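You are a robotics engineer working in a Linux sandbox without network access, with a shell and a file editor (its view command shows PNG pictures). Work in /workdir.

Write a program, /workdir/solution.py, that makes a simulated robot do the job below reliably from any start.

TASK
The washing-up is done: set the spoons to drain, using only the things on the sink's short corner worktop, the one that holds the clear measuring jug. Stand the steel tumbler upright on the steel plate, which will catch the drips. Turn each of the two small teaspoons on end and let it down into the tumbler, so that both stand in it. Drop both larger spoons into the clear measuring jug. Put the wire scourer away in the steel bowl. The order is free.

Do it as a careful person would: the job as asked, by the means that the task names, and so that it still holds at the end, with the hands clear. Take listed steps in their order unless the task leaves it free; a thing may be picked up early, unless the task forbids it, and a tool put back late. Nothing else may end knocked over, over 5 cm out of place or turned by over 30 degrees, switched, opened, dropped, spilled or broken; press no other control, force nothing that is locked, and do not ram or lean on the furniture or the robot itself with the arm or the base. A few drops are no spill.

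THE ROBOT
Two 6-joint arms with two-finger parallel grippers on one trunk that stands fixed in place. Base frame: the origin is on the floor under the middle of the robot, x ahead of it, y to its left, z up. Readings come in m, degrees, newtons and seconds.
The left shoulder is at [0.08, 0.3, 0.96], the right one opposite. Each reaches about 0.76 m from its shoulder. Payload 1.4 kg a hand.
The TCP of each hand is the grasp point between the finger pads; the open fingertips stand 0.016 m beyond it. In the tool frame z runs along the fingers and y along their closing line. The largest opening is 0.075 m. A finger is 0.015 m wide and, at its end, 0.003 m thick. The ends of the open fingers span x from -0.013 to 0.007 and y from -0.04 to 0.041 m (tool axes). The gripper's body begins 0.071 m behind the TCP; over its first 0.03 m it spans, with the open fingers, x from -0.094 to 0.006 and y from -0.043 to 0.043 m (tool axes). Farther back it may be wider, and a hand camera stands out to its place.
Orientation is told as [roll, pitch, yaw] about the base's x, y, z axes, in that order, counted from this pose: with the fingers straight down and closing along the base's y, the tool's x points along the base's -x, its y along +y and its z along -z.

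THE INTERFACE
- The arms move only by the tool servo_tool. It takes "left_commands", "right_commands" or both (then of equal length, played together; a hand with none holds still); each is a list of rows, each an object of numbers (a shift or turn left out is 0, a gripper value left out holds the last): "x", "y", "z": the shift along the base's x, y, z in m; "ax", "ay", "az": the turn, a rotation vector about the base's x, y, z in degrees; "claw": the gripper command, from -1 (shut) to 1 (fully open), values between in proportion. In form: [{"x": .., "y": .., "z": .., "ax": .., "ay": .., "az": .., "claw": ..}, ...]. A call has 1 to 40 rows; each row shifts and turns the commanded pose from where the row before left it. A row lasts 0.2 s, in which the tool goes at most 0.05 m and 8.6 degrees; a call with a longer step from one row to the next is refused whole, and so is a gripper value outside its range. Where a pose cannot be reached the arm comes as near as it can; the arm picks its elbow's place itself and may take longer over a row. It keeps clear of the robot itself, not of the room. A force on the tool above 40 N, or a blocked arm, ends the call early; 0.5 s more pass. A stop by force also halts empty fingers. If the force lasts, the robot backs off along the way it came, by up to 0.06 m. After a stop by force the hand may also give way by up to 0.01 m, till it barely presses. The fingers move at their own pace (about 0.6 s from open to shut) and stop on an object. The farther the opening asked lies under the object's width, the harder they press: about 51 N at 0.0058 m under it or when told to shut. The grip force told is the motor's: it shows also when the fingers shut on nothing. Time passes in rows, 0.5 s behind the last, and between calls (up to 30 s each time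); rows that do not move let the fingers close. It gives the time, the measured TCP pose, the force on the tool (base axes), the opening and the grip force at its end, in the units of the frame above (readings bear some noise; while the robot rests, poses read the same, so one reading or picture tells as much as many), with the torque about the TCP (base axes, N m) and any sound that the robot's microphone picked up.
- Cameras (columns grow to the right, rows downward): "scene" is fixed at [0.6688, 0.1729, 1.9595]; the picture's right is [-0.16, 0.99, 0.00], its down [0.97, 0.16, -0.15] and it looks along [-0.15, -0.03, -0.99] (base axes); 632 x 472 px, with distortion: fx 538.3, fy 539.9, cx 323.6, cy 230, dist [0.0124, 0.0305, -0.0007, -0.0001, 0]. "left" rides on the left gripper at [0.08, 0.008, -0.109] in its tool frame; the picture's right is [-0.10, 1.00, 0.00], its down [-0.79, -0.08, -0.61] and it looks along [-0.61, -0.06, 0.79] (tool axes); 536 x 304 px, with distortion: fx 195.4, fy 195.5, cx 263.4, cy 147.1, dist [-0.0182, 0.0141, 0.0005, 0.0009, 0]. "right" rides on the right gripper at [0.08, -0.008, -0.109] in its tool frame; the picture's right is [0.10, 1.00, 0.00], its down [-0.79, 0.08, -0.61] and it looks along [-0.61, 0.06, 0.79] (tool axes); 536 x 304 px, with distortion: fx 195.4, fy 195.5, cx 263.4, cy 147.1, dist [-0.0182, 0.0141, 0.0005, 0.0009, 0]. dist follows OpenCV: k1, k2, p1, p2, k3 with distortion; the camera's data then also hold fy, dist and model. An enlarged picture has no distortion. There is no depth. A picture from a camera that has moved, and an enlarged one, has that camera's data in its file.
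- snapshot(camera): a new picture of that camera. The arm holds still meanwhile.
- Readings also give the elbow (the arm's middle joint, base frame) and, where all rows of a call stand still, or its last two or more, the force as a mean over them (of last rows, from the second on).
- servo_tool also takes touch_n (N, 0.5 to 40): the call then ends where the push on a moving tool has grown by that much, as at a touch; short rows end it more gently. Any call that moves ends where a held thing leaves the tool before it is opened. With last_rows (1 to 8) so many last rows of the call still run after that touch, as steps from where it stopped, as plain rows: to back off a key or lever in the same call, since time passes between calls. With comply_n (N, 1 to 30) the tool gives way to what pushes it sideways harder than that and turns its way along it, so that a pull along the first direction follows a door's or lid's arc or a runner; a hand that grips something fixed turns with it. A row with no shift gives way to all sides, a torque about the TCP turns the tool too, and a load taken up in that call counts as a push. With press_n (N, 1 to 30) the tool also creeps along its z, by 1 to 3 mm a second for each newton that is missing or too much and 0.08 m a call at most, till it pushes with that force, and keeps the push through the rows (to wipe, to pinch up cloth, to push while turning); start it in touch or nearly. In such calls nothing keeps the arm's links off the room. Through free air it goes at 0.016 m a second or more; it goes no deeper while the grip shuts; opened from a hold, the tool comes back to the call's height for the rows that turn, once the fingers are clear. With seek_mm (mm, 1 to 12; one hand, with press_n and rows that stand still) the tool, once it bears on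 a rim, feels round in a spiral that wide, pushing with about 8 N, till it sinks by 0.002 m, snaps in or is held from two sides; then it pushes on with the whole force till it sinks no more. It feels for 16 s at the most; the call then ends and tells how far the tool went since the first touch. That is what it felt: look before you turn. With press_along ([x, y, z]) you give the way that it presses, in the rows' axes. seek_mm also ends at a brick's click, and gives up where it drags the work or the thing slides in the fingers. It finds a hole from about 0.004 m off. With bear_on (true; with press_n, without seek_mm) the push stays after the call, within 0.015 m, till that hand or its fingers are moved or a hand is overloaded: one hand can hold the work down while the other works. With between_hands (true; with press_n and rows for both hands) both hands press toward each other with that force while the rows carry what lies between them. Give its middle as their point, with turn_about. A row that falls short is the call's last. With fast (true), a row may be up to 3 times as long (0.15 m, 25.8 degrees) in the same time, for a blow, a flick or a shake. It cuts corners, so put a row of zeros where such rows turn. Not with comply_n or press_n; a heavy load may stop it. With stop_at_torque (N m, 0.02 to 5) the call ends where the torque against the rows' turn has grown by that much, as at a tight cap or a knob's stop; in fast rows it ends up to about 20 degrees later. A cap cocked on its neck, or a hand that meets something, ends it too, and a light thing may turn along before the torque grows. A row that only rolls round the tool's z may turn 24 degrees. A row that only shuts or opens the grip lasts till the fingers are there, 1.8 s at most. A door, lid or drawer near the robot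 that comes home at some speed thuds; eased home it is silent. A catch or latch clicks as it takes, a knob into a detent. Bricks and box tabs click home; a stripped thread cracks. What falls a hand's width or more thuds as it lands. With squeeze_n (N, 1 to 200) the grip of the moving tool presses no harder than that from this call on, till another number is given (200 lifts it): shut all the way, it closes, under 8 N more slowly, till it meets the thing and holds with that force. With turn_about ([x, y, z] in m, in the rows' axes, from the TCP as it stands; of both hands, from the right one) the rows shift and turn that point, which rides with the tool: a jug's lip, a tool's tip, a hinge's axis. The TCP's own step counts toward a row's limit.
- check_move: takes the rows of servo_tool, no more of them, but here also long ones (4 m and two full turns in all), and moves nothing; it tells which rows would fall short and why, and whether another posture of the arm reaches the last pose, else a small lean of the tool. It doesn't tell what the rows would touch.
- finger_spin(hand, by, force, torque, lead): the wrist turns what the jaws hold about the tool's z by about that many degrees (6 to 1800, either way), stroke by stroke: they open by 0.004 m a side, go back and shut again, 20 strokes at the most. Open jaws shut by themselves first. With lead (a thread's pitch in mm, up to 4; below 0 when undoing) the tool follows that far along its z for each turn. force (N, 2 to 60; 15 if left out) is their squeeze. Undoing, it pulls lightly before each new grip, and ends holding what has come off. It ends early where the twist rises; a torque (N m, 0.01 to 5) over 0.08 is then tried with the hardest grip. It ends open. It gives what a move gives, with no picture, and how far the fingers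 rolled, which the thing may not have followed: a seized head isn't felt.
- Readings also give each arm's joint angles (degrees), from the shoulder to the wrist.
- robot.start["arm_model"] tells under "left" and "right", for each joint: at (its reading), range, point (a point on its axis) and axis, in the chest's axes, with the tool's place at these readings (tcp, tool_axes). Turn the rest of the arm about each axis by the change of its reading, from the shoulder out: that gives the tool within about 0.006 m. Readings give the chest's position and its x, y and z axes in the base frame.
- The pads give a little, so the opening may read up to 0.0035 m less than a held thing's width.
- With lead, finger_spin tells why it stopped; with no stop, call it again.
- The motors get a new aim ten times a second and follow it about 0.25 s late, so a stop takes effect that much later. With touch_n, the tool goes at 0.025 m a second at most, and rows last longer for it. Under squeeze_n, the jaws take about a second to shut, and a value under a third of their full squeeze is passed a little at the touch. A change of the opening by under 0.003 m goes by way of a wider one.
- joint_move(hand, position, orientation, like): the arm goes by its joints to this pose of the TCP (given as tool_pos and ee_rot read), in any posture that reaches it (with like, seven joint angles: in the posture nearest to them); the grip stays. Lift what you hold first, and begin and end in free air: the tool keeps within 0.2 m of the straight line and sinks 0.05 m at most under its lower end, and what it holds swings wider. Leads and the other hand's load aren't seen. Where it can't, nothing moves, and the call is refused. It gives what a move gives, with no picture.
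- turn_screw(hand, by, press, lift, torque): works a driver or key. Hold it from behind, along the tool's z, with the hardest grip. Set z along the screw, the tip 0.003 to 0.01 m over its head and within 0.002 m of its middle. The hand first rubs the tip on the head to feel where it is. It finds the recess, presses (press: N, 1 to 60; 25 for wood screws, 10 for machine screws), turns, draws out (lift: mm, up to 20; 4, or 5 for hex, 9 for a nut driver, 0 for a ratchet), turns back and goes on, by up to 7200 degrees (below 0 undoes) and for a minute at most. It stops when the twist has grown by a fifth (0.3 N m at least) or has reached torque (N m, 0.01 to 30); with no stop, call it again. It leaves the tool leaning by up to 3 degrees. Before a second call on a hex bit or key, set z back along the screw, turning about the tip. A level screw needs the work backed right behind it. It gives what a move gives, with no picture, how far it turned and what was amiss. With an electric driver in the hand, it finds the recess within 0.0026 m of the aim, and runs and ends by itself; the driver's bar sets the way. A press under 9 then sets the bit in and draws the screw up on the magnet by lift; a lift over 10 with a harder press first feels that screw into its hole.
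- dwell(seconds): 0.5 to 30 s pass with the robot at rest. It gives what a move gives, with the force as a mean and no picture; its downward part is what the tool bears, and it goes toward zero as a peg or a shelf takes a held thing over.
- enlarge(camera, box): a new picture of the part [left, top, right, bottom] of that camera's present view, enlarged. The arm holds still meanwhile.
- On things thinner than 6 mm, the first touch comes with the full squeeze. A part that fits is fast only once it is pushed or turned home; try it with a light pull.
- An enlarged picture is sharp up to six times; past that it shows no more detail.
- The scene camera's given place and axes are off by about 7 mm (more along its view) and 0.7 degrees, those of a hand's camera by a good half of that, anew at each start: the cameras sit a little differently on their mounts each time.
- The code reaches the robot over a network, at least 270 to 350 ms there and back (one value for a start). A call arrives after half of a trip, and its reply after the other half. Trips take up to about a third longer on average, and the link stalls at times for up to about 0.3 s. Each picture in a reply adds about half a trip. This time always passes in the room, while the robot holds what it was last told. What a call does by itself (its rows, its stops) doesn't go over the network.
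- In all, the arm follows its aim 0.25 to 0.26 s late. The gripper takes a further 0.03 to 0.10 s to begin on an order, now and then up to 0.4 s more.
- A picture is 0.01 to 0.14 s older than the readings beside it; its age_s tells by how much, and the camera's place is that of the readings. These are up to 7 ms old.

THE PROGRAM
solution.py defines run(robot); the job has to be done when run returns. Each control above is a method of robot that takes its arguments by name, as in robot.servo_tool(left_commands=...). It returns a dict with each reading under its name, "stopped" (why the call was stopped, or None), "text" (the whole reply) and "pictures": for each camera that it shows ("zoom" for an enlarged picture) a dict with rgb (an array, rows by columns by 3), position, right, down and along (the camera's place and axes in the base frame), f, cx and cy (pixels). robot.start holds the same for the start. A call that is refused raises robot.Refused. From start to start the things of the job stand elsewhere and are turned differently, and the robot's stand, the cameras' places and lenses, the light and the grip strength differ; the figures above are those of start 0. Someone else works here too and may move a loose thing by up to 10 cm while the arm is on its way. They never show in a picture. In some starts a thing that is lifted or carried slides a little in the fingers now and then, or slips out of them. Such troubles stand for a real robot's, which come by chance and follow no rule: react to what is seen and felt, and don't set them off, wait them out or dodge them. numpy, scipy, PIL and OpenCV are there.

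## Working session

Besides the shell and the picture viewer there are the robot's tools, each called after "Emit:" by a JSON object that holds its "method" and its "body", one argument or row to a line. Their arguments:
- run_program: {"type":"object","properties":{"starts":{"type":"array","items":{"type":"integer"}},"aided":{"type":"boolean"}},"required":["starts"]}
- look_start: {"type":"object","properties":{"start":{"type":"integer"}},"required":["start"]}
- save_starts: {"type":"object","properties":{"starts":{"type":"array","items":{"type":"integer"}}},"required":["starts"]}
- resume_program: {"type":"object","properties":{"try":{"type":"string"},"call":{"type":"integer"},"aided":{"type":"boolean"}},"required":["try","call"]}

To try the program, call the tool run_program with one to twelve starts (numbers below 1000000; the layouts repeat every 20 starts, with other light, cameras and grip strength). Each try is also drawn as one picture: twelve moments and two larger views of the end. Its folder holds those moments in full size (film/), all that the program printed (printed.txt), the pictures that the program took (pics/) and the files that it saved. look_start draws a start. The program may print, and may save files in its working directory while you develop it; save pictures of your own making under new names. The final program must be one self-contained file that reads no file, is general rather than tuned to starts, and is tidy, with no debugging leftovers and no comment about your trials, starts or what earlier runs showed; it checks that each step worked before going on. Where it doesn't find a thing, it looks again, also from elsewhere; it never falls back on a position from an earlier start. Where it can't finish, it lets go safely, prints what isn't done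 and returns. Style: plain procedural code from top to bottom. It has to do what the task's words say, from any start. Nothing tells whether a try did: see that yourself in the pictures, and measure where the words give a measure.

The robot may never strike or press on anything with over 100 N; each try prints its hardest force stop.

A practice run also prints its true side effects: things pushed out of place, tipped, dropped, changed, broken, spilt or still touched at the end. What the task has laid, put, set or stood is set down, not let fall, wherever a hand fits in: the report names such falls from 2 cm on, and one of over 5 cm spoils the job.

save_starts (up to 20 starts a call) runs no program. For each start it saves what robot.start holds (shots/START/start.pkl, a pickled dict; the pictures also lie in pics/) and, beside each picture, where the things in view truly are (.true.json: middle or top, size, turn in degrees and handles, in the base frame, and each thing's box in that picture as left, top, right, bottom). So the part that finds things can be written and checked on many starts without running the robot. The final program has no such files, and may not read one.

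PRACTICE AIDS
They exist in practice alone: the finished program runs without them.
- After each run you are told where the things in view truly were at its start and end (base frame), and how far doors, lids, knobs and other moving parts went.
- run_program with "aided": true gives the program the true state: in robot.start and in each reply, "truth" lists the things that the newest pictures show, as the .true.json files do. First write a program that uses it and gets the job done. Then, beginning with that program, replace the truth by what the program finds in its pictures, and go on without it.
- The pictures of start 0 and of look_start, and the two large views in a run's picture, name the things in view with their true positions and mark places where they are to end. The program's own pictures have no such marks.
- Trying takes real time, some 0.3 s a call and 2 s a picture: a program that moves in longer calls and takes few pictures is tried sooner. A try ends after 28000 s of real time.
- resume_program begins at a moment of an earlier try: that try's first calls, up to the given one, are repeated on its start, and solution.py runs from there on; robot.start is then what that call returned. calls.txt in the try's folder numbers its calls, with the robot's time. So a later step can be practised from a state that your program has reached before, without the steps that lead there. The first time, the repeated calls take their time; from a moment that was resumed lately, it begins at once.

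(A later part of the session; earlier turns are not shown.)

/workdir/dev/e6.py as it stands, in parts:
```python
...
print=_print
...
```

Emit:
{"method": "run_program", "body": {
  "starts": [9,10,14,2,19,18],
  "aided": true
}}

```text
start 9: the program ran to its end; ended at 730 s after 385 calls; force stops 0; side effects: steel scourer was let fall 4 cm into its place; picture: runs/011_start9/film.png
truly, at the start (base frame, m): steel tumbler middle [0.543, 0.43, 0.866], turned -169.0 degrees; steel dinner plate middle [0.773, 0.435, 0.83], turned 134.0 degrees; teaspoon middle [0.5, 0.36, 0.827], turned 0.0 degrees; teaspoon middle [0.527, 0.295, 0.827], turned -165.0 degrees; spoon middle [0.528, 0.23, 0.829], turned 0.0 degrees; measuring jug middle [0.749, 0.207, 0.892], turned 177.0 degrees; spoon middle [0.484, 0.148, 0.829], turned -12.0 degrees; steel scourer middle [0.431, -0.034, 0.837], turned 152.0 degrees; used steel bowl middle [0.705, 0.007, 0.845], turned 83.0 degrees; sink unit cupboard door middle [0.424, 0.268, 0.47], turned to 0.0 degrees (shut 0.0, open 94.0)
truly, at the end (base frame, m): steel tumbler middle [0.763, 0.431, 0.87], turned -173.0 degrees; steel dinner plate middle [0.773, 0.435, 0.83], turned 134.0 degrees; teaspoon middle [0.781, 0.441, 0.894], turned -2.0 degrees; tumbler top [0.763, 0.431, 0.828], turned -173.0 degrees; teaspoon middle [0.774, 0.432, 0.891], turned -172.0 degrees; spoon middle [0.746, 0.136, 0.904], turned -27.0 degrees; measuring jug middle [0.721, 0.13, 0.892], turned -180.0 degrees; spoon middle [0.741, 0.132, 0.906], turned -12.0 degrees; steel scourer middle [0.715, 0.007, 0.841], turned -170.0 degrees; used steel bowl middle [0.705, 0.007, 0.845], turned 82.0 degrees
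truly, parts that move: sink unit cupboard door turns from 0 (shut) to 94 (open) degrees: 0 at the start, 0 to 0 on the way, 0 at the end
take: the scourer no longer shows where it was
take: the spoon no longer shows where it was
take: the spoon no longer shows where it was
put: the left arm stopped: stopped in row 11 (left hand): the held thing left the tool; the commanded pose is now the measured one
take: the left arm stopped: stopped in row 8 (left hand): the held thing left the tool; the commanded pose is now the measured one
The job is done.

start 10: the program ran to its end; ended at 603 s after 320 calls; force stops 1, the hardest at 40 N; side effects: none; picture: runs/011_start10/film.png
truly, at the start (base frame, m): steel tumbler middle [0.383, 0.415, 0.866], turned 131.0 degrees; steel dinner plate middle [0.723, 0.389, 0.83], turned 66.0 degrees; teaspoon middle [0.498, 0.314, 0.827], turned 179.0 degrees; tumbler top [0.383, 0.415, 0.824], turned 131.0 degrees; teaspoon middle [0.45, 0.23, 0.827], turned 0.0 degrees; spoon middle [0.453, 0.152, 0.829], turned -7.0 degrees; measuring jug middle [0.773, 0.137, 0.892], turned -94.0 degrees; spoon middle [0.423, 0.039, 0.829], turned -178.0 degrees; steel scourer middle [0.367, -0.081, 0.837], turned 149.0 degrees; used steel bowl middle [0.654, -0.085, 0.845], turned -173.0 degrees; sink unit cupboard door middle [0.374, 0.218, 0.47], turned to 0.0 degrees (shut 0.0, open 94.0)
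truly, at the end (base frame, m): steel tumbler middle [0.722, 0.388, 0.87], turned 138.0 degrees; steel dinner plate middle [0.723, 0.389, 0.83], turned 66.0 degrees; teaspoon middle [0.732, 0.391, 0.891], turned -173.0 degrees; teaspoon middle [0.742, 0.392, 0.894], turned 7.0 degrees; spoon middle [0.782, 0.156, 0.905], turned -28.0 degrees; measuring jug middle [0.773, 0.137, 0.892], turned -94.0 degrees; spoon middle [0.779, 0.136, 0.908], turned 156.0 degrees; steel scourer middle [0.669, -0.079, 0.846], turned 134.0 degrees; used steel bowl middle [0.654, -0.085, 0.845], turned -173.0 degrees
truly, parts that move: sink unit cupboard door turns from 0 (shut) to 94 (open) degrees: 0 at the start, 0 to 0 on the way, 0 at the end; tap spout turns from 0 (shut) to 60 (open) degrees: 0 at the start, 0 to 0 on the way, 0 at the end; tap lever turns from 0 (shut) to 40 (open) degrees: 0 at the start, 0 to 0 on the way, 0 at the end
take: the tumbler no longer shows where it was
take: the left arm stopped: stopped in row 7 (left hand): the force on the tool passed its limit at 40 N (the readings are from after the stop); the commanded pose is now the measured one
The job is done.

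start 14: the program ran to its end; ended at 526 s after 284 calls; force stops 0; side effects: none; picture: runs/011_start14/film.png
truly, at the start (base frame, m): steel tumbler middle [0.396, 0.511, 0.866], turned 48.0 degrees; steel dinner plate middle [0.786, 0.432, 0.83], turned 69.0 degrees; teaspoon middle [0.357, 0.382, 0.827], turned -157.0 degrees; tumbler top [0.396, 0.511, 0.824], turned 48.0 degrees; teaspoon middle [0.376, 0.301, 0.827], turned 5.0 degrees; spoon middle [0.428, 0.23, 0.829], turned 0.0 degrees; measuring jug middle [0.693, 0.161, 0.892], turned 2.0 degrees; spoon middle [0.406, 0.157, 0.829], turned -178.0 degrees; steel scourer middle [0.446, 0.047, 0.837], turned -166.0 degrees; used steel bowl middle [0.621, -0.008, 0.845], turned -17.0 degrees; tap spout middle [0.747, -0.36, 1.092], turned to 0.0 degrees (shut 0.0, open 60.0); sink unit cupboard door middle [0.324, 0.268, 0.47], turned to 0.0 degrees (shut 0.0, open 94.0); plug middle [0.819, -0.273, 0.836], turned -90.0 degrees
truly, at the end (base frame, m): steel tumbler middle [0.747, 0.425, 0.87], turned -32.0 degrees; steel dinner plate middle [0.786, 0.432, 0.83], turned 69.0 degrees; teaspoon middle [0.764, 0.427, 0.892], turned -175.0 degrees; teaspoon middle [0.753, 0.424, 0.891], turned 5.0 degrees; spoon middle [0.679, 0.155, 0.905], turned -24.0 degrees; measuring jug middle [0.693, 0.162, 0.892], turned 2.0 degrees; spoon middle [0.7, 0.155, 0.91], turned 164.0 degrees; steel scourer middle [0.638, -0.017, 0.847], turned -163.0 degrees; used steel bowl middle [0.621, -0.008, 0.845], turned -17.0 degrees
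truly, parts that move: tap spout turns from 0 (shut) to 60 (open) degrees: 0 at the start, 0 to 0 on the way, 0 at the end; sink unit cupboard door turns from 0 (shut) to 94 (open) degrees: 0 at the start, 0 to 0 on the way, 0 at the end
take: the tumbler no longer shows where it was
The job is done.

start 2: the program ran to its end; ended at 549 s after 279 calls; force stops 0; side effects: none; picture: runs/011_start2/film.png
truly, at the start (base frame, m): steel tumbler middle [0.431, 0.386, 0.866], turned 33.0 degrees; steel dinner plate middle [0.65, 0.346, 0.83], turned 94.0 degrees; teaspoon middle [0.416, 0.306, 0.827], turned -2.0 degrees; teaspoon middle [0.452, 0.243, 0.827], turned 7.0 degrees; spoon middle [0.478, 0.18, 0.829], turned 0.0 degrees; measuring jug middle [0.79, 0.102, 0.892], turned 86.0 degrees; spoon middle [0.458, 0.017, 0.829], turned -99.0 degrees; steel scourer middle [0.369, -0.032, 0.837], turned 94.0 degrees; used steel bowl middle [0.586, -0.008, 0.845], turned -178.0 degrees; sink unit cupboard door middle [0.374, 0.218, 0.47], turned to 0.0 degrees (shut 0.0, open 94.0)
truly, at the end (base frame, m): steel tumbler middle [0.677, 0.348, 0.87], turned 21.0 degrees; steel dinner plate middle [0.65, 0.346, 0.83], turned 94.0 degrees; teaspoon middle [0.684, 0.351, 0.891], turned 1.0 degrees; tumbler top [0.677, 0.348, 0.828], turned 21.0 degrees; teaspoon middle [0.695, 0.346, 0.895], turned 9.0 degrees; spoon middle [0.792, 0.08, 0.905], turned -19.0 degrees; measuring jug middle [0.79, 0.102, 0.892], turned 86.0 degrees; spoon middle [0.781, 0.077, 0.902], turned -81.0 degrees; steel scourer middle [0.598, -0.015, 0.845], turned 110.0 degrees; used steel bowl middle [0.586, -0.008, 0.845], turned -178.0 degrees
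truly, parts that move: sink unit cupboard door turns from 0 (shut) to 94 (open) degrees: 0 at the start, 0 to 0 on the way, 0 at the end
take: the scourer no longer shows where it was
take: the spoon no longer shows where it was
The job is done.

start 19: the program ran to its end; ended at 548 s after 274 calls; force stops 0; side effects: steel scourer was let fall 2 cm into its place; picture: runs/011_start19/film.png
truly, at the start (base frame, m): steel tumbler middle [0.502, 0.507, 0.866], turned 87.0 degrees; steel dinner plate middle [0.737, 0.373, 0.83], turned 87.0 degrees; teaspoon middle [0.485, 0.405, 0.827], turned 166.0 degrees; tumbler top [0.502, 0.507, 0.824], turned 87.0 degrees; teaspoon middle [0.435, 0.286, 0.827], turned 6.0 degrees; spoon middle [0.478, 0.23, 0.829], turned 0.0 degrees; measuring jug middle [0.705, 0.19, 0.892], turned 0.0 degrees; spoon middle [0.487, 0.151, 0.829], turned 175.0 degrees; steel scourer middle [0.51, 0.049, 0.837], turned -99.0 degrees; used steel bowl middle [0.718, 0.025, 0.845], turned 61.0 degrees; sink unit cupboard door middle [0.374, 0.268, 0.47], turned to 0.0 degrees (shut 0.0, open 94.0)
truly, at the end (base frame, m): steel tumbler middle [0.74, 0.373, 0.87], turned 9.0 degrees; steel dinner plate middle [0.737, 0.373, 0.83], turned 87.0 degrees; teaspoon middle [0.749, 0.377, 0.89], turned -171.0 degrees; tumbler top [0.74, 0.373, 0.828], turned 9.0 degrees; teaspoon middle [0.76, 0.379, 0.895], turned -16.0 degrees; spoon middle [0.695, 0.195, 0.905], turned -15.0 degrees; measuring jug middle [0.705, 0.19, 0.892], turned 0.0 degrees; spoon middle [0.705, 0.182, 0.907], turned 154.0 degrees; steel scourer middle [0.724, 0.023, 0.841], turned -90.0 degrees; used steel bowl middle [0.716, 0.025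, 0.845], turned 60.0 degrees
truly, parts that move: sink unit cupboard door turns from 0 (shut) to 94 (open) degrees: 0 at the start, 0 to 0 on the way, 0 at the end; tap spout turns from 0 (shut) to 60 (open) degrees: 0 at the start, 0 to 0 on the way, 0 at the end
take: the spoon no longer shows where it was
take: the fingers did not close on the spoon as meant
The job is done.

start 18: the program ran to its end; ended at 764 s after 381 calls; force stops 0; side effects: none; picture: runs/011_start18/film.png
truly, at the start (base frame, m): steel tumbler middle [0.491, 0.43, 0.866], turned -171.0 degrees; steel dinner plate middle [0.721, 0.387, 0.83], turned -145.0 degrees; teaspoon middle [0.462, 0.314, 0.827], turned -159.0 degrees; tumbler top [0.491, 0.43, 0.824], turned -171.0 degrees; teaspoon middle [0.45, 0.23, 0.827], turned 0.0 degrees; spoon middle [0.478, 0.18, 0.829], turned 0.0 degrees; measuring jug middle [0.805, 0.123, 0.892], turned -111.0 degrees; spoon middle [0.42, 0.004, 0.829], turned 1.0 degrees; steel scourer middle [0.445, -0.088, 0.837], turned 56.0 degrees; used steel bowl middle [0.617, -0.05, 0.845], turned -116.0 degrees; sink unit cupboard door middle [0.374, 0.218, 0.47], turned to 0.0 degrees (shut 0.0, open 94.0)
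truly, at the end (base frame, m): steel tumbler middle [0.72, 0.388, 0.87], turned 170.0 degrees; steel dinner plate middle [0.721, 0.387, 0.83], turned -145.0 degrees; teaspoon middle [0.736, 0.39, 0.891], turned -169.0 degrees; tumbler top [0.72, 0.388, 0.828], turned 170.0 degrees; teaspoon middle [0.726, 0.39, 0.891], turned 10.0 degrees; spoon middle [0.759, 0.158, 0.903], turned -173.0 degrees; measuring jug middle [0.767, 0.134, 0.892], turned -99.0 degrees; spoon middle [0.763, 0.149, 0.904], turned 161.0 degrees; steel scourer middle [0.625, -0.045, 0.841], turned 51.0 degrees; used steel bowl middle [0.617, -0.05, 0.845], turned -116.0 degrees
truly, parts that move: sink unit cupboard door turns from 0 (shut) to 94 (open) degrees: 0 at the start, 0 to 0 on the way, 0 at the end; tap spout turns from 0 (shut) to 60 (open) degrees: 0 at the start, 0 to 0 on the way, 0 at the end
take: the spoon no longer shows where it was
put: the left arm stopped: stopped in row 1 (left hand): the held thing left the tool; the commanded pose is now the measured one
put: the left arm stopped: stopped in row 4 (left hand): the arm was blocked (hand on something outside); the commanded pose is now the measured one
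The job is done.
```

```bash
cd /workdir && cat > dev/brief.sh <<'EOF'
#!/bin/bash
# compact log: presences on one line
for d in "$@"; do echo "== $d"; python3 - "$d" <<'PY'
import sys,re
line=''
for l in open(sys.argv[1]+'/out.txt'):
    w=l.split()
    if not w: continue
    if w[0]=='presence': line+=f" {w[1][:3]}:{w[2]}"+(f"/{w[4]}" if w[3]=='seen' else '')
    elif w[0]=='opening':
        if w[1]=='0': line+=f" grip {w[3]}"
    elif w[0] in('change','changes'): line+=' '+''.join(w[1:]) if w[0]=='changes' else ''
    elif w[0]=='settle':
        m=re.search(r'\[(.*?)\]',l);v=[float(x) for x in m.group(1).split()]
        if max(map(abs,v))>5.5: line+=f" E{v}"
    elif w[0] in('HOLD','SURVEY','LOOKED','PRINT','MOVED','STOP','Traceback'):
        if w[0]=='SURVEY': l='S '+' '.join(re.sub(r'\[.*?\]',' ',l[7:l.index('{')]).split())
        if line: print('     ',line);line=''
        print(l.strip()[:170])
print(line)
PY
done
EOF
chmod +x dev/brief.sh; dev/brief.sh runs/011_start9 runs/011_start18 | grep -v '^S '
```

```text
== runs/011_start9
MOVED jug [721. 130. 892.] tilt 0 from [749. 207. 892.] hand 0.208 n 17 t 39.8
LOOKED left 6 [-0.42  0.32 -0.42  4.87  1.51  2.58  0.64] ['plate', 'bowl', 'jug', 'tumbler', 'scourer', 'teaspoon', 'spoon', 'spoon', 'teaspoon'] n26 t64.5
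HOLD scourer left cost 0.0/6.4 beta 50 end -1 lever 0.027 width 0.0380  n27 t71.2
       sco:0.49 sco:0.40 sco:0.43 sco:0.15
PRINT take: the scourer no longer shows where it was n36 t85.9
       [('tumbler',0),('jug',3371)]
HOLD scourer left cost 1.0/8.9 beta 70 end -1 lever 0.027 width 0.0380  n49 t94.1
       sco:0.64 sco:0.69 sco:0.72 sco:0.70 grip 0.0365 bow:0.90 E[-7.0, -0.4, -4.7] bow:0.90
       [('tumbler',0),('jug',0)]
HOLD tumbler left cost 0.0/0.1 beta 25 end -1 lever 0.073 width 0.0660  n90 t164.0
       tum:0.97 tum:0.96 tum:0.97 tum:0.96 grip 0.0661 pla:0.92 E[-6.6, -0.2, -3.5] pla:0.92
       [('tumbler',570),('jug',0)]
HOLD spoon left cost 0.9/1.3 beta -20 end -1 lever 0.165 width 0.0389  n136 t233.8
       spo:0.39/47 spo:0.29/49
PRINT take: the spoon no longer shows where it was n141 t259.6
       [('tumbler',0),('jug',0)]
HOLD spoon left cost 2.0/2.3 beta -20 end -1 lever 0.163 width 0.0389  n154 t269.5
       spo:0.43/48 spo:0.40/48 spo:0.46/48 spo:0.25/48
PRINT take: the spoon no longer shows where it was n165 t307.5
       [('tumbler',0),('jug',0)]
HOLD teaspoon left cost 0.6/0.9 beta -10 end -1 lever 0.119 width 0.0288  n178 t316.8
       tea:0.64/60 tea:0.61/60 tea:0.50/57 tea:0.58/59 grip 0.0274 tum:0.86 tum:0.78
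       [('tumbler',423),('jug',0)]
HOLD teaspoon left cost 0.7/2.7 beta -10 end 1 lever 0.092 width 0.0068  n215 t393.5
       tea:0.84/71 tea:0.84/69 tea:0.84/70 tea:0.82/70 grip 0.0063 tum:0.88 tum:0.82
       [('tumbler',444),('jug',0)]
HOLD spoon left cost 3.9/4.3 beta -20 end -1 lever 0.165 width 0.0389  n251 t472.2
       spo:0.44/48 spo:0.37/49 spo:0.47/48 spo:0.35/48 grip 0.037
MOVED spoon [ 743.  130. 1080.] tilt 77 from [511. 233. 853.] hand 0.102 n 265 t 526.0
       jug:0.74
MOVED spoon [ 745.  129. 1011.] tilt 77 from [ 743.  130. 1080.] hand 0.103 n 268 t 530.2
MOVED spoon [ 741.  129. 1029.] tilt 78 from [ 745.  129. 1011.] hand 0.104 n 269 t 531.5
MOVED spoon [735. 130. 977.] tilt 78 from [ 745.  129. 1011.] hand 0.102 n 270 t 535.0
MOVED spoon [731. 135. 938.] tilt 78 from [735. 130. 977.] hand 0.101 n 271 t 537.2
       jug:0.73
MOVED spoon [741. 129. 904.] tilt 54 from [731. 135. 938.] hand 0.126 n 275 t 541.6
       [('tumbler',0),('jug',1249)]
HOLD spoon left cost 2.5/5.3 beta -30 end -1 lever 0.164 width 0.0389  n288 t551.5
       spo:0.44/50 spo:0.38/50 spo:0.40/50 spo:0.41/50 grip 0.0362
MOVED spoon [468. 153. 829.] tilt 4 from [484. 148. 829.] hand 0.159 n 304 t 592.7
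STOP 304 stopped in row 11 (left hand): the held thing left the tool; the commanded pose is now the measured one | clock: 592.7
PRINT put: the left arm stopped: stopped in row 11 (left hand): the held thing left the tool; the commanded pose is now the measured one n304 t592.7
       [('tumbler',0),('jug',0)]
HOLD spoon left cost 0.9/1.3 beta -20 end -1 lever 0.165 width 0.0389  n318 t602.9
       spo:0.43/48 spo:0.48/48 spo:0.40/50 spo:0.39/49 grip 0.0371
STOP 331 stopped in row 8 (left hand): the held thing left the tool; the commanded pose is now the measured one | clock: 640.3
PRINT take: the left arm stopped: stopped in row 8 (left hand): the held thing left the tool; the commanded pose is now the measured one n331 t640.3
       [('tumbler',0),('jug',0)]
HOLD spoon left cost 2.3/2.8 beta -10 end -1 lever 0.160 width 0.0389  n345 t650.5
       spo:0.48/48 spo:0.49/49 spo:0.47/48 spo:0.47/48 grip 0.0377 jug:0.76 jug:0.75
       [('tumbler',0),('jug',2278)]
PRINT The job is done. n385 t724.9

== runs/011_start18
LOOKED left 6 [ 0.13  0.48 -1.26 -5.6  -0.19 -0.66  0.36] ['plate', 'bowl', 'jug', 'tumbler', 'scourer', 'spoon', 'teaspoon', 'teaspoon', 'spoon'] n25 t66.7
LOOKED right 4 [-0.65  0.14 -0.52  4.62  1.78  1.87  0.25] ['plate', 'bowl', 'jug', 'tumbler', 'scourer', 'spoon', 'teaspoon', 'teaspoon', 'spoon'] n36 t103.5
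       [('jug',0),('tumbler',1)]
HOLD scourer right cost 1.0/2.5 beta 70 end -1 lever 0.027 width 0.0380  n44 t110.1
       sco:0.57 sco:0.50 sco:0.51 sco:0.48 grip 0.0367 bow:0.91 bow:0.92
       [('jug',0),('tumbler',0)]
HOLD tumbler left cost 0.1/0.1 beta 25 end -1 lever 0.073 width 0.0660  n81 t174.6
       tum:0.97 tum:0.97 tum:0.97 tum:0.97 grip 0.0655 pla:0.93 E[5.9, 0.5, 0.7] pla:0.93
       [('jug',0),('tumbler',1269)]
HOLD spoon left cost 0.9/2.9 beta -20 end -1 lever 0.164 width 0.0389  n120 t237.6
       spo:0.47/48 spo:0.45/46 spo:0.45/46 spo:0.48/48 grip 0.0373 jug:0.81 E[5.6, 1.9, -1.4] E[5.6, -0.6, -2.7] jug:0.81
       [('jug',1446),('tumbler',0)]
HOLD spoon left cost 1.3/6.2 beta -20 end -1 lever 0.164 width 0.0389  n158 t310.0
       spo:0.47/47 spo:0.46/48 spo:0.47/47 spo:0.24/48
PRINT take: the spoon no longer shows where it was n169 t336.6
       [('jug',0),('tumbler',0)]
HOLD teaspoon left cost 0.7/1.0 beta -10 end -1 lever 0.119 width 0.0288  n179 t346.0
       tea:0.62/57 tea:0.63/56 tea:0.62/56 tea:0.59/58 grip 0.0273
STOP 192 stopped in row 1 (left hand): the held thing left the tool; the commanded pose is now the measured one | clock: 380.5
PRINT put: the left arm stopped: stopped in row 1 (left hand): the held thing left the tool; the commanded pose is now the measured one n192 t380.5
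       [('jug',0),('tumbler',0)]
HOLD teaspoon left cost 0.7/2.6 beta -10 end 1 lever 0.092 width 0.0068  n203 t391.1
       tea:0.80/67 tea:0.81/67 tea:0.76/69 tea:0.80/69 grip 0.0064 tum:0.94 tum:0.89
       [('jug',0),('tumbler',272)]
HOLD teaspoon left cost 0.6/0.9 beta -10 end -1 lever 0.119 width 0.0288  n236 t456.0
       tea:0.64/58 tea:0.62/56 tea:0.58/56 tea:0.53/58 grip 0.0261 tum:0.89 tum:0.84
       [('jug',0),('tumbler',588)]
HOLD spoon left cost 1.4/11.0 beta -20 end -1 lever 0.085 width 0.0081 RELAY n269 t522.9
       spo:0.57/63 spo:0.61/62 spo:0.56/56 spo:0.31/54 grip 0.0068
       [('jug',0),('tumbler',0)]
HOLD spoon left cost 1.0/8.1 beta -10 end 1 lever 0.137 width 0.0104  n297 t576.6
       spo:0.76/49 spo:0.79/50 spo:0.69/50 spo:0.59/49 grip 0.0096 jug:0.76
MOVED spoon [787. 143. 907.] tilt 131 from [802. 140. 902.] hand 0.172 n 320 t 633.7
MOVED jug [792. 127. 899.] tilt 10 from [805. 123. 892.] hand 0.181 n 320 t 633.7
MOVED jug [778. 132. 892.] tilt 0 from [792. 127. 899.] hand 0.086 n 323 t 641.2
STOP 325 stopped in row 4 (left hand): the arm was blocked (hand on something outside); the commanded pose is now the measured one | clock: 644.7
PRINT put: the left arm stopped: stopped in row 4 (left hand): the arm was blocked (hand on something outside); the commanded pose is now the measured one n325 t644.7
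       [('tumbler',0),('jug',5703)]
HOLD spoon left cost 0.7/1.8 beta -10 end -1 lever 0.160 width 0.0389  n343 t680.7
       spo:0.62/48 spo:0.59/48 spo:0.41/48 spo:0.42/48 grip 0.0379 jug:0.76 E[16.3, -0.1, -4.3] jug:0.33
       [('tumbler',0),('jug',5536)]
PRINT The job is done. n381 t759.9
```

```bash
cd /workdir && dev/brief.sh runs/011_start10 runs/011_start14 runs/011_start2 runs/011_start19 | grep -v '^S '
```

```text
== runs/011_start10
LOOKED left 6 [-0.23  0.16 -0.32  1.29  1.53 -3.71  0.56] ['plate', 'bowl', 'jug', 'tumbler', 'scourer', 'teaspoon', 'spoon', 'teaspoon', 'spoon'] n26 t65.9
LOOKED right 4 [-0.16  1.13 -1.39  2.48  0.55 -2.24  0.82] ['plate', 'bowl', 'jug', 'tumbler', 'scourer', 'teaspoon', 'spoon', 'teaspoon', 'spoon'] n37 t103.4
       [('jug',0),('tumbler',0)]
HOLD scourer right cost 1.0/3.6 beta 70 end -1 lever 0.027 width 0.0380  n48 t110.0
       sco:0.41 sco:0.44 sco:0.39 sco:0.46 grip 0.0378 bow:0.91 bow:0.91
       [('jug',0),('tumbler',0)]
HOLD tumbler left cost 0.0/0.0 beta 35 end -1 lever 0.053 width 0.0660  n86 t174.1
MOVED tumbler [475. 386. 866.] tilt 0 from [383. 415. 866.] hand 0.152 n 87 t 190.7
       tum:0.11
PRINT take: the tumbler no longer shows where it was n91 t192.1
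       [('jug',0),('tumbler',2394)]
HOLD tumbler left cost 0.0/0.0 beta 25 end -1 lever 0.073 width 0.0660  n104 t200.6
STOP 105 stopped in row 7 (left hand): the force on the tool passed its limit at 40 N (the readings are from after the stop); the commanded pose is now the measured one |
PRINT take: the left arm stopped: stopped in row 7 (left hand): the force on the tool passed its limit at 40 N (the readings are from after the stop); the commanded pose 
       [('jug',0),('tumbler',22)]
HOLD tumbler left cost 1.0/1.0 beta 30 end -1 lever 0.053 width 0.0660  n118 t226.2
       tum:0.96 tum:0.96 tum:0.96 tum:0.97 grip 0.0634 pla:0.92 pla:0.92
       [('jug',0),('tumbler',537)]
HOLD spoon left cost 0.6/0.8 beta -10 end -1 lever 0.160 width 0.0389  n160 t291.7
       spo:0.52/46 spo:0.46/48 spo:0.49/46 spo:0.41/48 grip 0.0386 jug:0.77 jug:0.78
MOVED spoon [778. 151. 905.] tilt 55 from [776. 151. 917.] hand 0.102 n 190 t 360.1
       [('jug',1430),('tumbler',0)]
HOLD spoon left cost 0.7/2.3 beta -10 end 1 lever 0.137 width 0.0104  n203 t370.3
       spo:0.78/49 spo:0.78/48 spo:0.68/48 spo:0.63/48 grip 0.0097 jug:0.77 E[6.5, -0.0, 0.3] jug:0.78
       [('jug',2398),('tumbler',0)]
HOLD teaspoon left cost 0.6/1.0 beta -10 end -1 lever 0.119 width 0.0288  n245 t453.0
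       tea:0.68/55 tea:0.65/56 tea:0.62/54 tea:0.57/56 grip 0.027 tum:0.90 tum:0.65
       [('jug',4),('tumbler',492)]
HOLD teaspoon left cost 0.7/2.7 beta -10 end 1 lever 0.092 width 0.0068  n281 t521.8
       tea:0.83/65 tea:0.82/67 tea:0.72/67 tea:0.80/65 grip 0.0063 tum:0.80 tum:0.58
       [('jug',0),('tumbler',792)]
PRINT The job is done. n320 t598.1

== runs/011_start14
LOOKED left 6 [-0.44  0.4  -0.5  -2.14  0.84 -1.3   0.69] ['plate', 'bowl', 'jug', 'tumbler', 'scourer', 'teaspoon', 'teaspoon', 'spoon', 'spoon'] n26 t66.8
HOLD scourer left cost 0.0/3.3 beta 70 end -1 lever 0.027 width 0.0380  n27 t73.5
       sco:0.33 sco:0.37 sco:0.35 sco:0.41 grip 0.0361 bow:0.90 bow:0.89
       [('jug',0),('tumbler',0)]
HOLD tumbler left cost 2.5/3.8 beta 25 end -1 lever 0.073 width 0.0660  n66 t123.6
       tum:0.76 tum:0.55 tum:0.26
PRINT take: the tumbler no longer shows where it was n77 t149.8
       [('jug',0),('tumbler',0)]
HOLD spoon left cost 0.7/1.9 beta -10 end 1 lever 0.137 width 0.0104  n90 t162.3
       spo:0.79/51 spo:0.77/49 spo:0.79/50 spo:0.78/49 grip 0.0099 jug:0.82 jug:0.82
       [('jug',1399),('tumbler',0)]
HOLD spoon left cost 0.9/1.3 beta -20 end -1 lever 0.165 width 0.0389  n127 t234.4
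       spo:0.50/49 spo:0.47/46 spo:0.47/48 spo:0.47/48 grip 0.037 jug:0.82 jug:0.79
       [('jug',2116),('tumbler',0)]
HOLD tumbler left cost 5.4/6.7 beta 25 end -1 lever 0.063 width 0.0660  n165 t306.1
       tum:0.85 tum:0.62 tum:0.54 tum:0.25 grip 0.0646 pla:0.91 pla:0.91
       [('jug',1),('tumbler',309)]
HOLD teaspoon left cost 1.1/1.7 beta 0 end 1 lever 0.098 width 0.0077  n209 t379.5
       tea:0.79/65 tea:0.79/64 tea:0.78/64 tea:0.75/64 grip 0.0067 tum:0.80 tum:0.63
       [('jug',0),('tumbler',236)]
HOLD teaspoon left cost 0.5/0.8 beta 0 end -1 lever 0.115 width 0.0288  n248 t449.5
       tea:0.70/60 tea:0.71/58 tea:0.68/58 tea:0.60/60 grip 0.0273 tum:0.81 tum:0.71
       [('jug',5),('tumbler',670)]
PRINT The job is done. n284 t521.0

== runs/011_start2
LOOKED left 6 [-0.21  0.44 -0.79  2.7  -0.15 -0.74  0.17] ['plate', 'bowl', 'jug', 'tumbler', 'scourer', 'teaspoon', 'teaspoon', 'spoon', 'spoon'] n23 t64.0
HOLD scourer left cost 0.0/1.8 beta 40 end -1 lever 0.026 width 0.0380  n24 t70.7
       sco:0.16
PRINT take: the scourer no longer shows where it was n27 t76.9
       [('jug',0),('tumbler',0)]
HOLD scourer left cost 1.0/2.9 beta 60 end -1 lever 0.027 width 0.0380  n37 t85.8
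       sco:0.59 sco:0.61 sco:0.66 sco:0.61 grip 0.0377 bow:0.90 bow:0.90
       [('jug',0),('tumbler',0)]
HOLD tumbler left cost 0.0/0.0 beta 30 end -1 lever 0.053 width 0.0660  n73 t149.9
       tum:0.96 tum:0.95 tum:0.94 tum:0.93 grip 0.0635 pla:0.91 E[-9.9, -0.4, 0.3] pla:0.91
       [('jug',0),('tumbler',591)]
HOLD spoon left cost 0.9/1.3 beta -20 end -1 lever 0.165 width 0.0389  n116 t218.0
       spo:0.45/44 spo:0.41/44 spo:0.38/46 spo:0.35/46 grip 0.0373 jug:0.83 E[8.0, -0.9, 0.4] jug:0.83
MOVED spoon [792.  83. 904.] tilt 54 from [772.  94. 925.] hand 0.121 n 142 t 283.3
       [('jug',1303),('tumbler',0)]
HOLD spoon left cost 0.9/1.5 beta -20 end -1 lever 0.165 width 0.0389  n152 t293.5
       spo:0.49/44
MOVED spoon [452.  74. 829.] tilt 3 from [458.  17. 829.] hand 0.134 n 156 t 313.7
MOVED spoon [451.  98. 829.] tilt 0 from [452.  74. 829.] hand 0.155 n 157 t 313.7
       spo:-0.05/45
PRINT take: the spoon no longer shows where it was n157 t313.7
       [('jug',0),('tumbler',0)]
HOLD spoon left cost 0.9/1.4 beta -20 end -1 lever 0.165 width 0.0389  n167 t322.6
       spo:0.50/44 spo:0.36/46 spo:0.53/46 spo:0.48/46 grip 0.0385 jug:0.83 jug:0.82
MOVED spoon [781.  77. 902.] tilt 52 from [792.  83. 904.] hand 0.119 n 200 t 397.9
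       [('jug',2636),('tumbler',0)]
HOLD teaspoon left cost 1.3/1.6 beta -10 end -1 lever 0.119 width 0.0288  n210 t408.1
       tea:0.64/54 tea:0.65/53 tea:0.62/52 tea:0.60/54 grip 0.0272 tum:0.89 tum:0.69
       [('jug',0),('tumbler',461)]
HOLD teaspoon left cost 0.5/0.8 beta 0 end -1 lever 0.115 width 0.0288  n246 t476.4
       tea:0.72/55 tea:0.68/54 tea:0.67/55 tea:0.64/54 grip 0.0272 tum:0.84 tum:0.60
       [('jug',0),('tumbler',994)]
PRINT The job is done. n279 t545.1

== runs/011_start19
LOOKED left 6 [-0.12  0.69 -0.42 -0.68  0.51 -2.    0.63] ['plate', 'bowl', 'jug', 'tumbler', 'scourer', 'teaspoon', 'spoon', 'teaspoon', 'spoon'] n23 t63.2
HOLD scourer left cost 0.0/10.1 beta 60 end -1 lever 0.027 width 0.0380  n24 t69.6
       sco:0.45 sco:0.43 sco:0.45 sco:0.35 grip 0.0369 E[7.0, 0.1, 2.9] bow:0.92 E[7.5, -0.3, 2.6] bow:0.92
       [('jug',0),('tumbler',3)]
HOLD tumbler left cost 2.3/2.3 beta 25 end -1 lever 0.073 width 0.0660  n62 t127.6
       tum:0.97 tum:0.96 tum:0.92 tum:0.41 grip 0.0661 pla:0.93 pla:0.93
       [('jug',0),('tumbler',813)]
HOLD spoon left cost 2.6/2.9 beta -20 end -1 lever 0.163 width 0.0389  n102 t193.6
MOVED spoon [412. 191. 829.] tilt 14 from [478. 230. 829.] hand 0.142 n 104 t 215.2
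       spo:0.04/48
PRINT take: the spoon no longer shows where it was n105 t215.2
       [('jug',0),('tumbler',0)]
HOLD spoon left cost 1.0/3.5 beta -20 end 1 lever 0.140 width 0.0104  n115 t226.4
       spo:0.70/45 spo:0.60/47 spo:0.55/48 spo:0.47/48 grip 0.0101 jug:0.80 jug:0.80
       [('jug',1116),('tumbler',0)]
HOLD spoon left cost 0.9/1.0 beta -10 end -1 lever 0.160 width 0.0389  n148 t291.8
       spo:0.48/48 spo:0.50/48 spo:0.39/48 spo:0.39/48 grip 0.0113
PRINT take: the fingers did not close on the spoon as meant n160 t322.7
       [('jug',0),('tumbler',0)]
HOLD spoon left cost 0.6/0.7 beta -10 end -1 lever 0.160 width 0.0389  n171 t333.3
       spo:0.50/48 spo:0.47/48 spo:0.47/48 spo:0.40/48 grip 0.0371 jug:0.80 jug:0.80
       [('jug',2033),('tumbler',0)]
HOLD teaspoon left cost 0.6/1.0 beta -10 end -1 lever 0.119 width 0.0288  n206 t402.6
       tea:0.66/58 tea:0.66/58 tea:0.62/58 tea:0.60/56 grip 0.0274 tum:0.80 E[7.1, 0.7, 1.4] tum:0.53
       [('jug',0),('tumbler',395)]
HOLD teaspoon left cost 1.7/3.7 beta -10 end 1 lever 0.101 width 0.0077  n240 t469.7
       tea:0.82/61 tea:0.82/62 tea:0.75/62 tea:0.53/61 grip 0.007 tum:0.84 tum:0.78
       [('jug',0),('tumbler',655)]
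PRINT The job is done. n274 t544.6
```

```bash
cd /workdir && awk '/n49 t94/,/n90 t164/' runs/011_start9/out.txt | cut -c1-150 | grep -v presence; echo; awk '/n104 t200/,/n118/' runs/011_start10/out.txt | cut -c1-200; grep -A12 "STOP 18" runs/010_start18/out.txt; echo; awk '/n297 t576/,/n343/' runs/011_start18/out.txt | cut -c1-170 | grep -v '^left_'; awk '/n343/,/n381/' runs/011_start18/out.txt | cut -c1-170; awk '/n148 t291/,/n171/' runs/011_start19/out.txt | cut -c1-170
```

```text
SURVEY pla[773, 427]0.91 bow[705, -7]0.86 tum[539, 422]0.96 jug[737, 119]0.71 sco[422, -50]0.46 tea[496, 350]0.85 spo[524, 219]0.81 spo[479, 135]0.80 
   changes [('tumbler', 0), ('jug', 3371)]
HOLD scourer left cost 1.0/8.9 beta 70 end -1 lever 0.027 width 0.0380  n49 t94.1
   opening 0.075 -> 0.075 n51 t116.4
   settle [0.3 0.  2.4] dz -2.4 w 0.075 F [1.6, -2.6, 1.9] n54 t120.8
   settle [2.5 0.4 0.8] dz -1.6 w 0.075 F [-3.7, 3.6, 0.7] n56 t123.0
   settle [ 0.9 -0.5  0.4] dz -0.7 w 0.075 F [-8.2, 7.5, -1.7] n58 t125.6
   settle [-1.7  0.5 -0.3] dz 0.8 w 0.075 F [-5.0, 4.4, 0.5] n61 t128.8
   opening 0 -> 0.0365 n62 t130.9
   settle [ 3.2 -0.9  2.8] dz -4.2 w 0.0363 F [-14.5, 8.5, -1.7] n68 t144.4
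   settle [-3.6  0.1 -0.4] dz 3.3 w 0.0363 F [12.7, -6.2, 2.1] n71 t147.5
   settle [-7.  -0.4 -4.7] dz 8.4 w 0.0363 F [-11.2, 6.4, -2.1] n73 t150.6
   opening 0.075 -> 0.0747 n77 t154.8
   opening 0.075 -> 0.0747 n79 t158.6
SURVEY pla[773, 427]0.91 bow[706, -7]0.86 tum[539, 422]0.96 jug[737, 120]0.67 sco[716, -8]0.59 tea[496, 350]0.85 spo[524, 219]0.81 spo[479, 135]0.80 t

SURVEY pla[724, 387]0.90 bow[655, -83]0.84 jug[774, 152]0.68 tum[477, 385]0.96 sco[669, -77]0.67 tea[452, 230]0.79 tea[499, 314]0.79 spo[455, 153]0.76 spo[427, 41]0.74 {'spoon': 0, 'teaspoon': 0} n104
   changes [('jug', 0), ('tumbler', 2394)]
HOLD tumbler left cost 0.0/0.0 beta 25 end -1 lever 0.073 width 0.0660  n104 t200.6
STOP 105 stopped in row 7 (left hand): the force on the tool passed its limit at 40 N (the readings are from after the stop); the commanded pose is now the measured one | clock: 216.6
left_tool_pos: [0.3478, 0.4265, 0.9491]
left_ee_rot: [-16.0, -56.2, 50.8]
left_ft_force: [0.2, -1.7, 0.7]
left_ft_torque: [0.01, 0.03, -0.01]
left_gripper_width: 0.0752
left_gripper_force: 0.0
left_joint angles: [-21.2, -28.2, 0.0, 150.0, 1.0, 98.9, 16.2]
left_elbow: [-0.0358, 0.261, 1.
PRINT take: the left arm stopped: stopped in row 7 (left hand): the force on the tool passed its limit at 40 N (the readings are from after the stop); the commanded pose is now the measured one n105 t
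   opening 0.075 -> 0.0752 n107 t220.5
SURVEY pla[724, 387]0.90 bow[655, -83]0.84 jug[774, 152]0.68 tum[477, 385]0.96 sco[669, -77]0.66 tea[451, 230]0.82 tea[499, 314]0.79 spo[454, 153]0.78 spo[427, 41]0.74 {'spoon': 0, 'teaspoon': 0} n118
STOP 18 stopped in row 11 (left hand): the arm was blocked; the commanded pose is now the measured one | clock: 46.4
left_tool_pos: [0.5173, 0.2231, 0.9856]
left_ee_rot: [-15.0, -18.4, 31.3]
left_ft_force: [-7.5, 0.5, -3.9]
left_ft_torque: [0.0, -0.07, 0.02]
left_gripper_width: 0.0751
left_gripper_force: 0.1
left_joint angles: [6.0, 29.4, 0.0, 67.6, 59.5, 88.8, 35.1]
left_elbow: [0.2073, 0.2827, 1.192]
Traceback (most recent call last):
  File "solution.py", line 1166, in go
    try: body(P)
         ~~~~^^^

SURVEY pla[726, 393]0.92 bow[620, -44]0.91 jug[814, 143]0.70 tum[724, 394]0.80 sco[629, -38]0.67 spo[416, 172]0.70 {'spoon': np.int64(1), 'teaspoon': np.int64(2)} n297 t5
   changes [('jug', 0), ('tumbler', 0)]
HOLD spoon left cost 1.0/8.1 beta -10 end 1 lever 0.137 width 0.0104  n297 t576.6
   opening 0.0304 -> 0.0298 n299 t597.3
   presence spoon 0.76 seen 49 n300 t597.3
   settle [ 1.  -1.9  0.4] dz -0.6 w 0.0298 F [0.6, -0.3, 1.5] n301 t601.0
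   presence spoon 0.79 seen 50 n302 t601.0
   settle [-0.1  1.   3.4] dz -3.3 w 0.0298 F [1.1, 0.3, 1.3] n303 t603.1
   presence spoon 0.69 seen 50 n304 t603.1
   settle [-1.   0.6  2.4] dz -2.2 w 0.0298 F [0.6, -2.0, 1.5] n305 t605.5
   presence spoon 0.59 seen 49 n306 t605.5
   settle [ 0.3 -0.2 -2.1] dz 2.0 w 0.0298 F [-5.5, 1.8, 4.6] n311 t612.2
   opening 0 -> 0.0096 n312 t613.9
   settle [ 1.8 -0.1  0.8] dz -1.4 w 0.0096 F [-3.6, 1.0, -0.7] n317 t629.4
   presence jug 0.76 n319 t629.4
MOVED spoon [787. 143. 907.] tilt 131 from [802. 140. 902.] hand 0.172 n 320 t 633.7
MOVED jug [792. 127. 899.] tilt 10 from [805. 123. 892.] hand 0.181 n 320 t 633.7
   settle [-1.6 -1.5  2.7] dz 2.4 w 0.0096 F [-2.2, 0.6, -0.8] n321 t635.2
   settle [-1.4  1.4  1.7] dz 1.9 w 0.0096 F [-0.8, 0.4, 2.2] n322 t638.4
MOVED jug [778. 132. 892.] tilt 0 from [792. 127. 899.] hand 0.086 n 323 t 641.2
STOP 325 stopped in row 4 (left hand): the arm was blocked (hand on something outside); the commanded pose is now the measured one | clock: 644.7
PRINT put: the left arm stopped: stopped in row 4 (left hand): the arm was blocked (hand on something outside); the commanded pose is now the measured one n325 t644.7
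   settle [0.1 2.5 3.7] dz -3.7 w 0.0096 F [-7.0, 0.6, -0.7] n329 t662.7
   settle [ 3.5 -3.4  0.1] dz -0.7 w 0.0096 F [-1.7, 1.2, 0.8] n332 t667.6
   opening 0.0304 -> 0.0309 n333 t669.2
   opening 0.075 -> 0.0748 n335 t673.4
SURVEY pla[726, 393]0.92 bow[620, -44]0.91 tum[724, 394]0.81 jug[785, 152]0.70 sco[629, -38]0.67 spo[427, 165]0.69 {'spoon': np.int64(1), 'teaspoon': np.int64(2)} n343 t6
SURVEY pla[726, 393]0.92 bow[620, -44]0.91 tum[724, 394]0.81 jug[785, 152]0.70 sco[629, -38]0.67 spo[427, 165]0.69 {'spoon': np.int64(1), 'teaspoon': np.int64(2)} n343 t6
   changes [('tumbler', 0), ('jug', 5703)]
HOLD spoon left cost 0.7/1.8 beta -10 end -1 lever 0.160 width 0.0389  n343 t680.7
   opening 0.0589 -> 0.0586 n345 t700.6
   presence spoon 0.62 seen 48 n346 t700.6
   settle [-0.7  1.7  3. ] dz -2.9 w 0.0586 F [-0.5, -0.9, 1.0] n347 t704.1
   presence spoon 0.59 seen 48 n348 t704.1
   settle [-1.  -0.3 -0. ] dz 0.2 w 0.0586 F [0.2, 0.9, 2.7] n349 t706.3
   presence spoon 0.41 seen 48 n350 t706.3
   settle [-0.6 -1.2  3.9] dz -3.8 w 0.0586 F [-1.3, 1.7, -1.5] n352 t710.5
   presence spoon 0.42 seen 48 n353 t710.5
   settle [-1.3  1.1 -1. ] dz 1.3 w 0.0586 F [3.7, -2.1, 5.0] n354 t713.0
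   opening 0 -> 0.0379 n355 t714.6
   settle [ 2.9  1.5 -2.2] dz -3.4 w 0.0379 F [-7.9, 0.1, -1.7] n359 t728.0
   presence jug 0.76 n361 t728.0
   settle [ 0.4  0.3 -0.2] dz -0.4 w 0.0379 F [-3.6, 0.8, 0.4] n363 t734.1
   settle [-0.2 -1.1  0.7] dz 0.4 w 0.0379 F [6.3, -0.9, 0.2] n364 t737.3
   settle [16.3 -0.1 -4.3] dz -16.8 w 0.0379 F [-1.3, 0.5, -4.1] n367 t744.2
   settle [ 1.2 -0.3  0.2] dz -1.1 w 0.0379 F [-10.8, 2.0, 2.7] n368 t746.1
   presence jug 0.33 n370 t746.1
   opening 0.0709 -> 0.071 n371 t749.3
   opening 0.075 -> 0.0748 n373 t753.4
   change jug 5536
SURVEY pla[726, 393]0.92 bow[619, -44]0.91 tum[724, 394]0.81 jug[773, 154]0.70 sco[629, -38]0.67 {'spoon': np.int64(2), 'teaspoon': np.int64(2)} n381 t759.9
SURVEY pla[731, 366]0.92 bow[709, 22]0.91 jug[684, 185]0.71 tum[734, 367]0.84 sco[717, 20]0.68 tea[430, 282]0.83 tea[481, 399]0.81 spo[406, 187]0.76 {'spoon': np.int64(1)
   changes [('jug', 1116), ('tumbler', 0)]
HOLD spoon left cost 0.9/1.0 beta -10 end -1 lever 0.160 width 0.0389  n148 t291.8
   opening 0.0589 -> 0.0588 n150 t309.9
   presence spoon 0.48 seen 48 n151 t309.9
   settle [ 0.4 -1.   0.1] dz -0.2 w 0.0588 F [1.6, -0.8, 1.9] n152 t313.3
   presence spoon 0.50 seen 48 n153 t313.3
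   settle [ 0.6 -0.6  2.2] dz -2.3 w 0.0588 F [-1.2, 0.9, 1.8] n155 t316.5
   presence spoon 0.39 seen 48 n156 t316.5
   settle [-0.9 -0.9 -1.3] dz 1.5 w 0.0588 F [0.3, 0.1, 2.0] n157 t318.8
   presence spoon 0.39 seen 48 n158 t318.8
   settle [-1.2 -1.2 -0.4] dz 0.6 w 0.0588 F [-3.7, 1.5, 2.2] n159 t320.9
   opening 0 -> 0.0113 n160 t322.7
PRINT take: the fingers did not close on the spoon as meant n160 t322.7
   opening 0.0589 -> 0.059 n161 t324.6
   opening 0.075 -> 0.0753 n163 t329.0
SURVEY pla[731, 366]0.92 bow[709, 22]0.91 jug[684, 185]0.71 tum[734, 367]0.84 sco[717, 20]0.68 tea[430, 282]0.83 tea[481, 399]0.81 spo[403, 180]0.76 {'spoon': np.int64(1)
```

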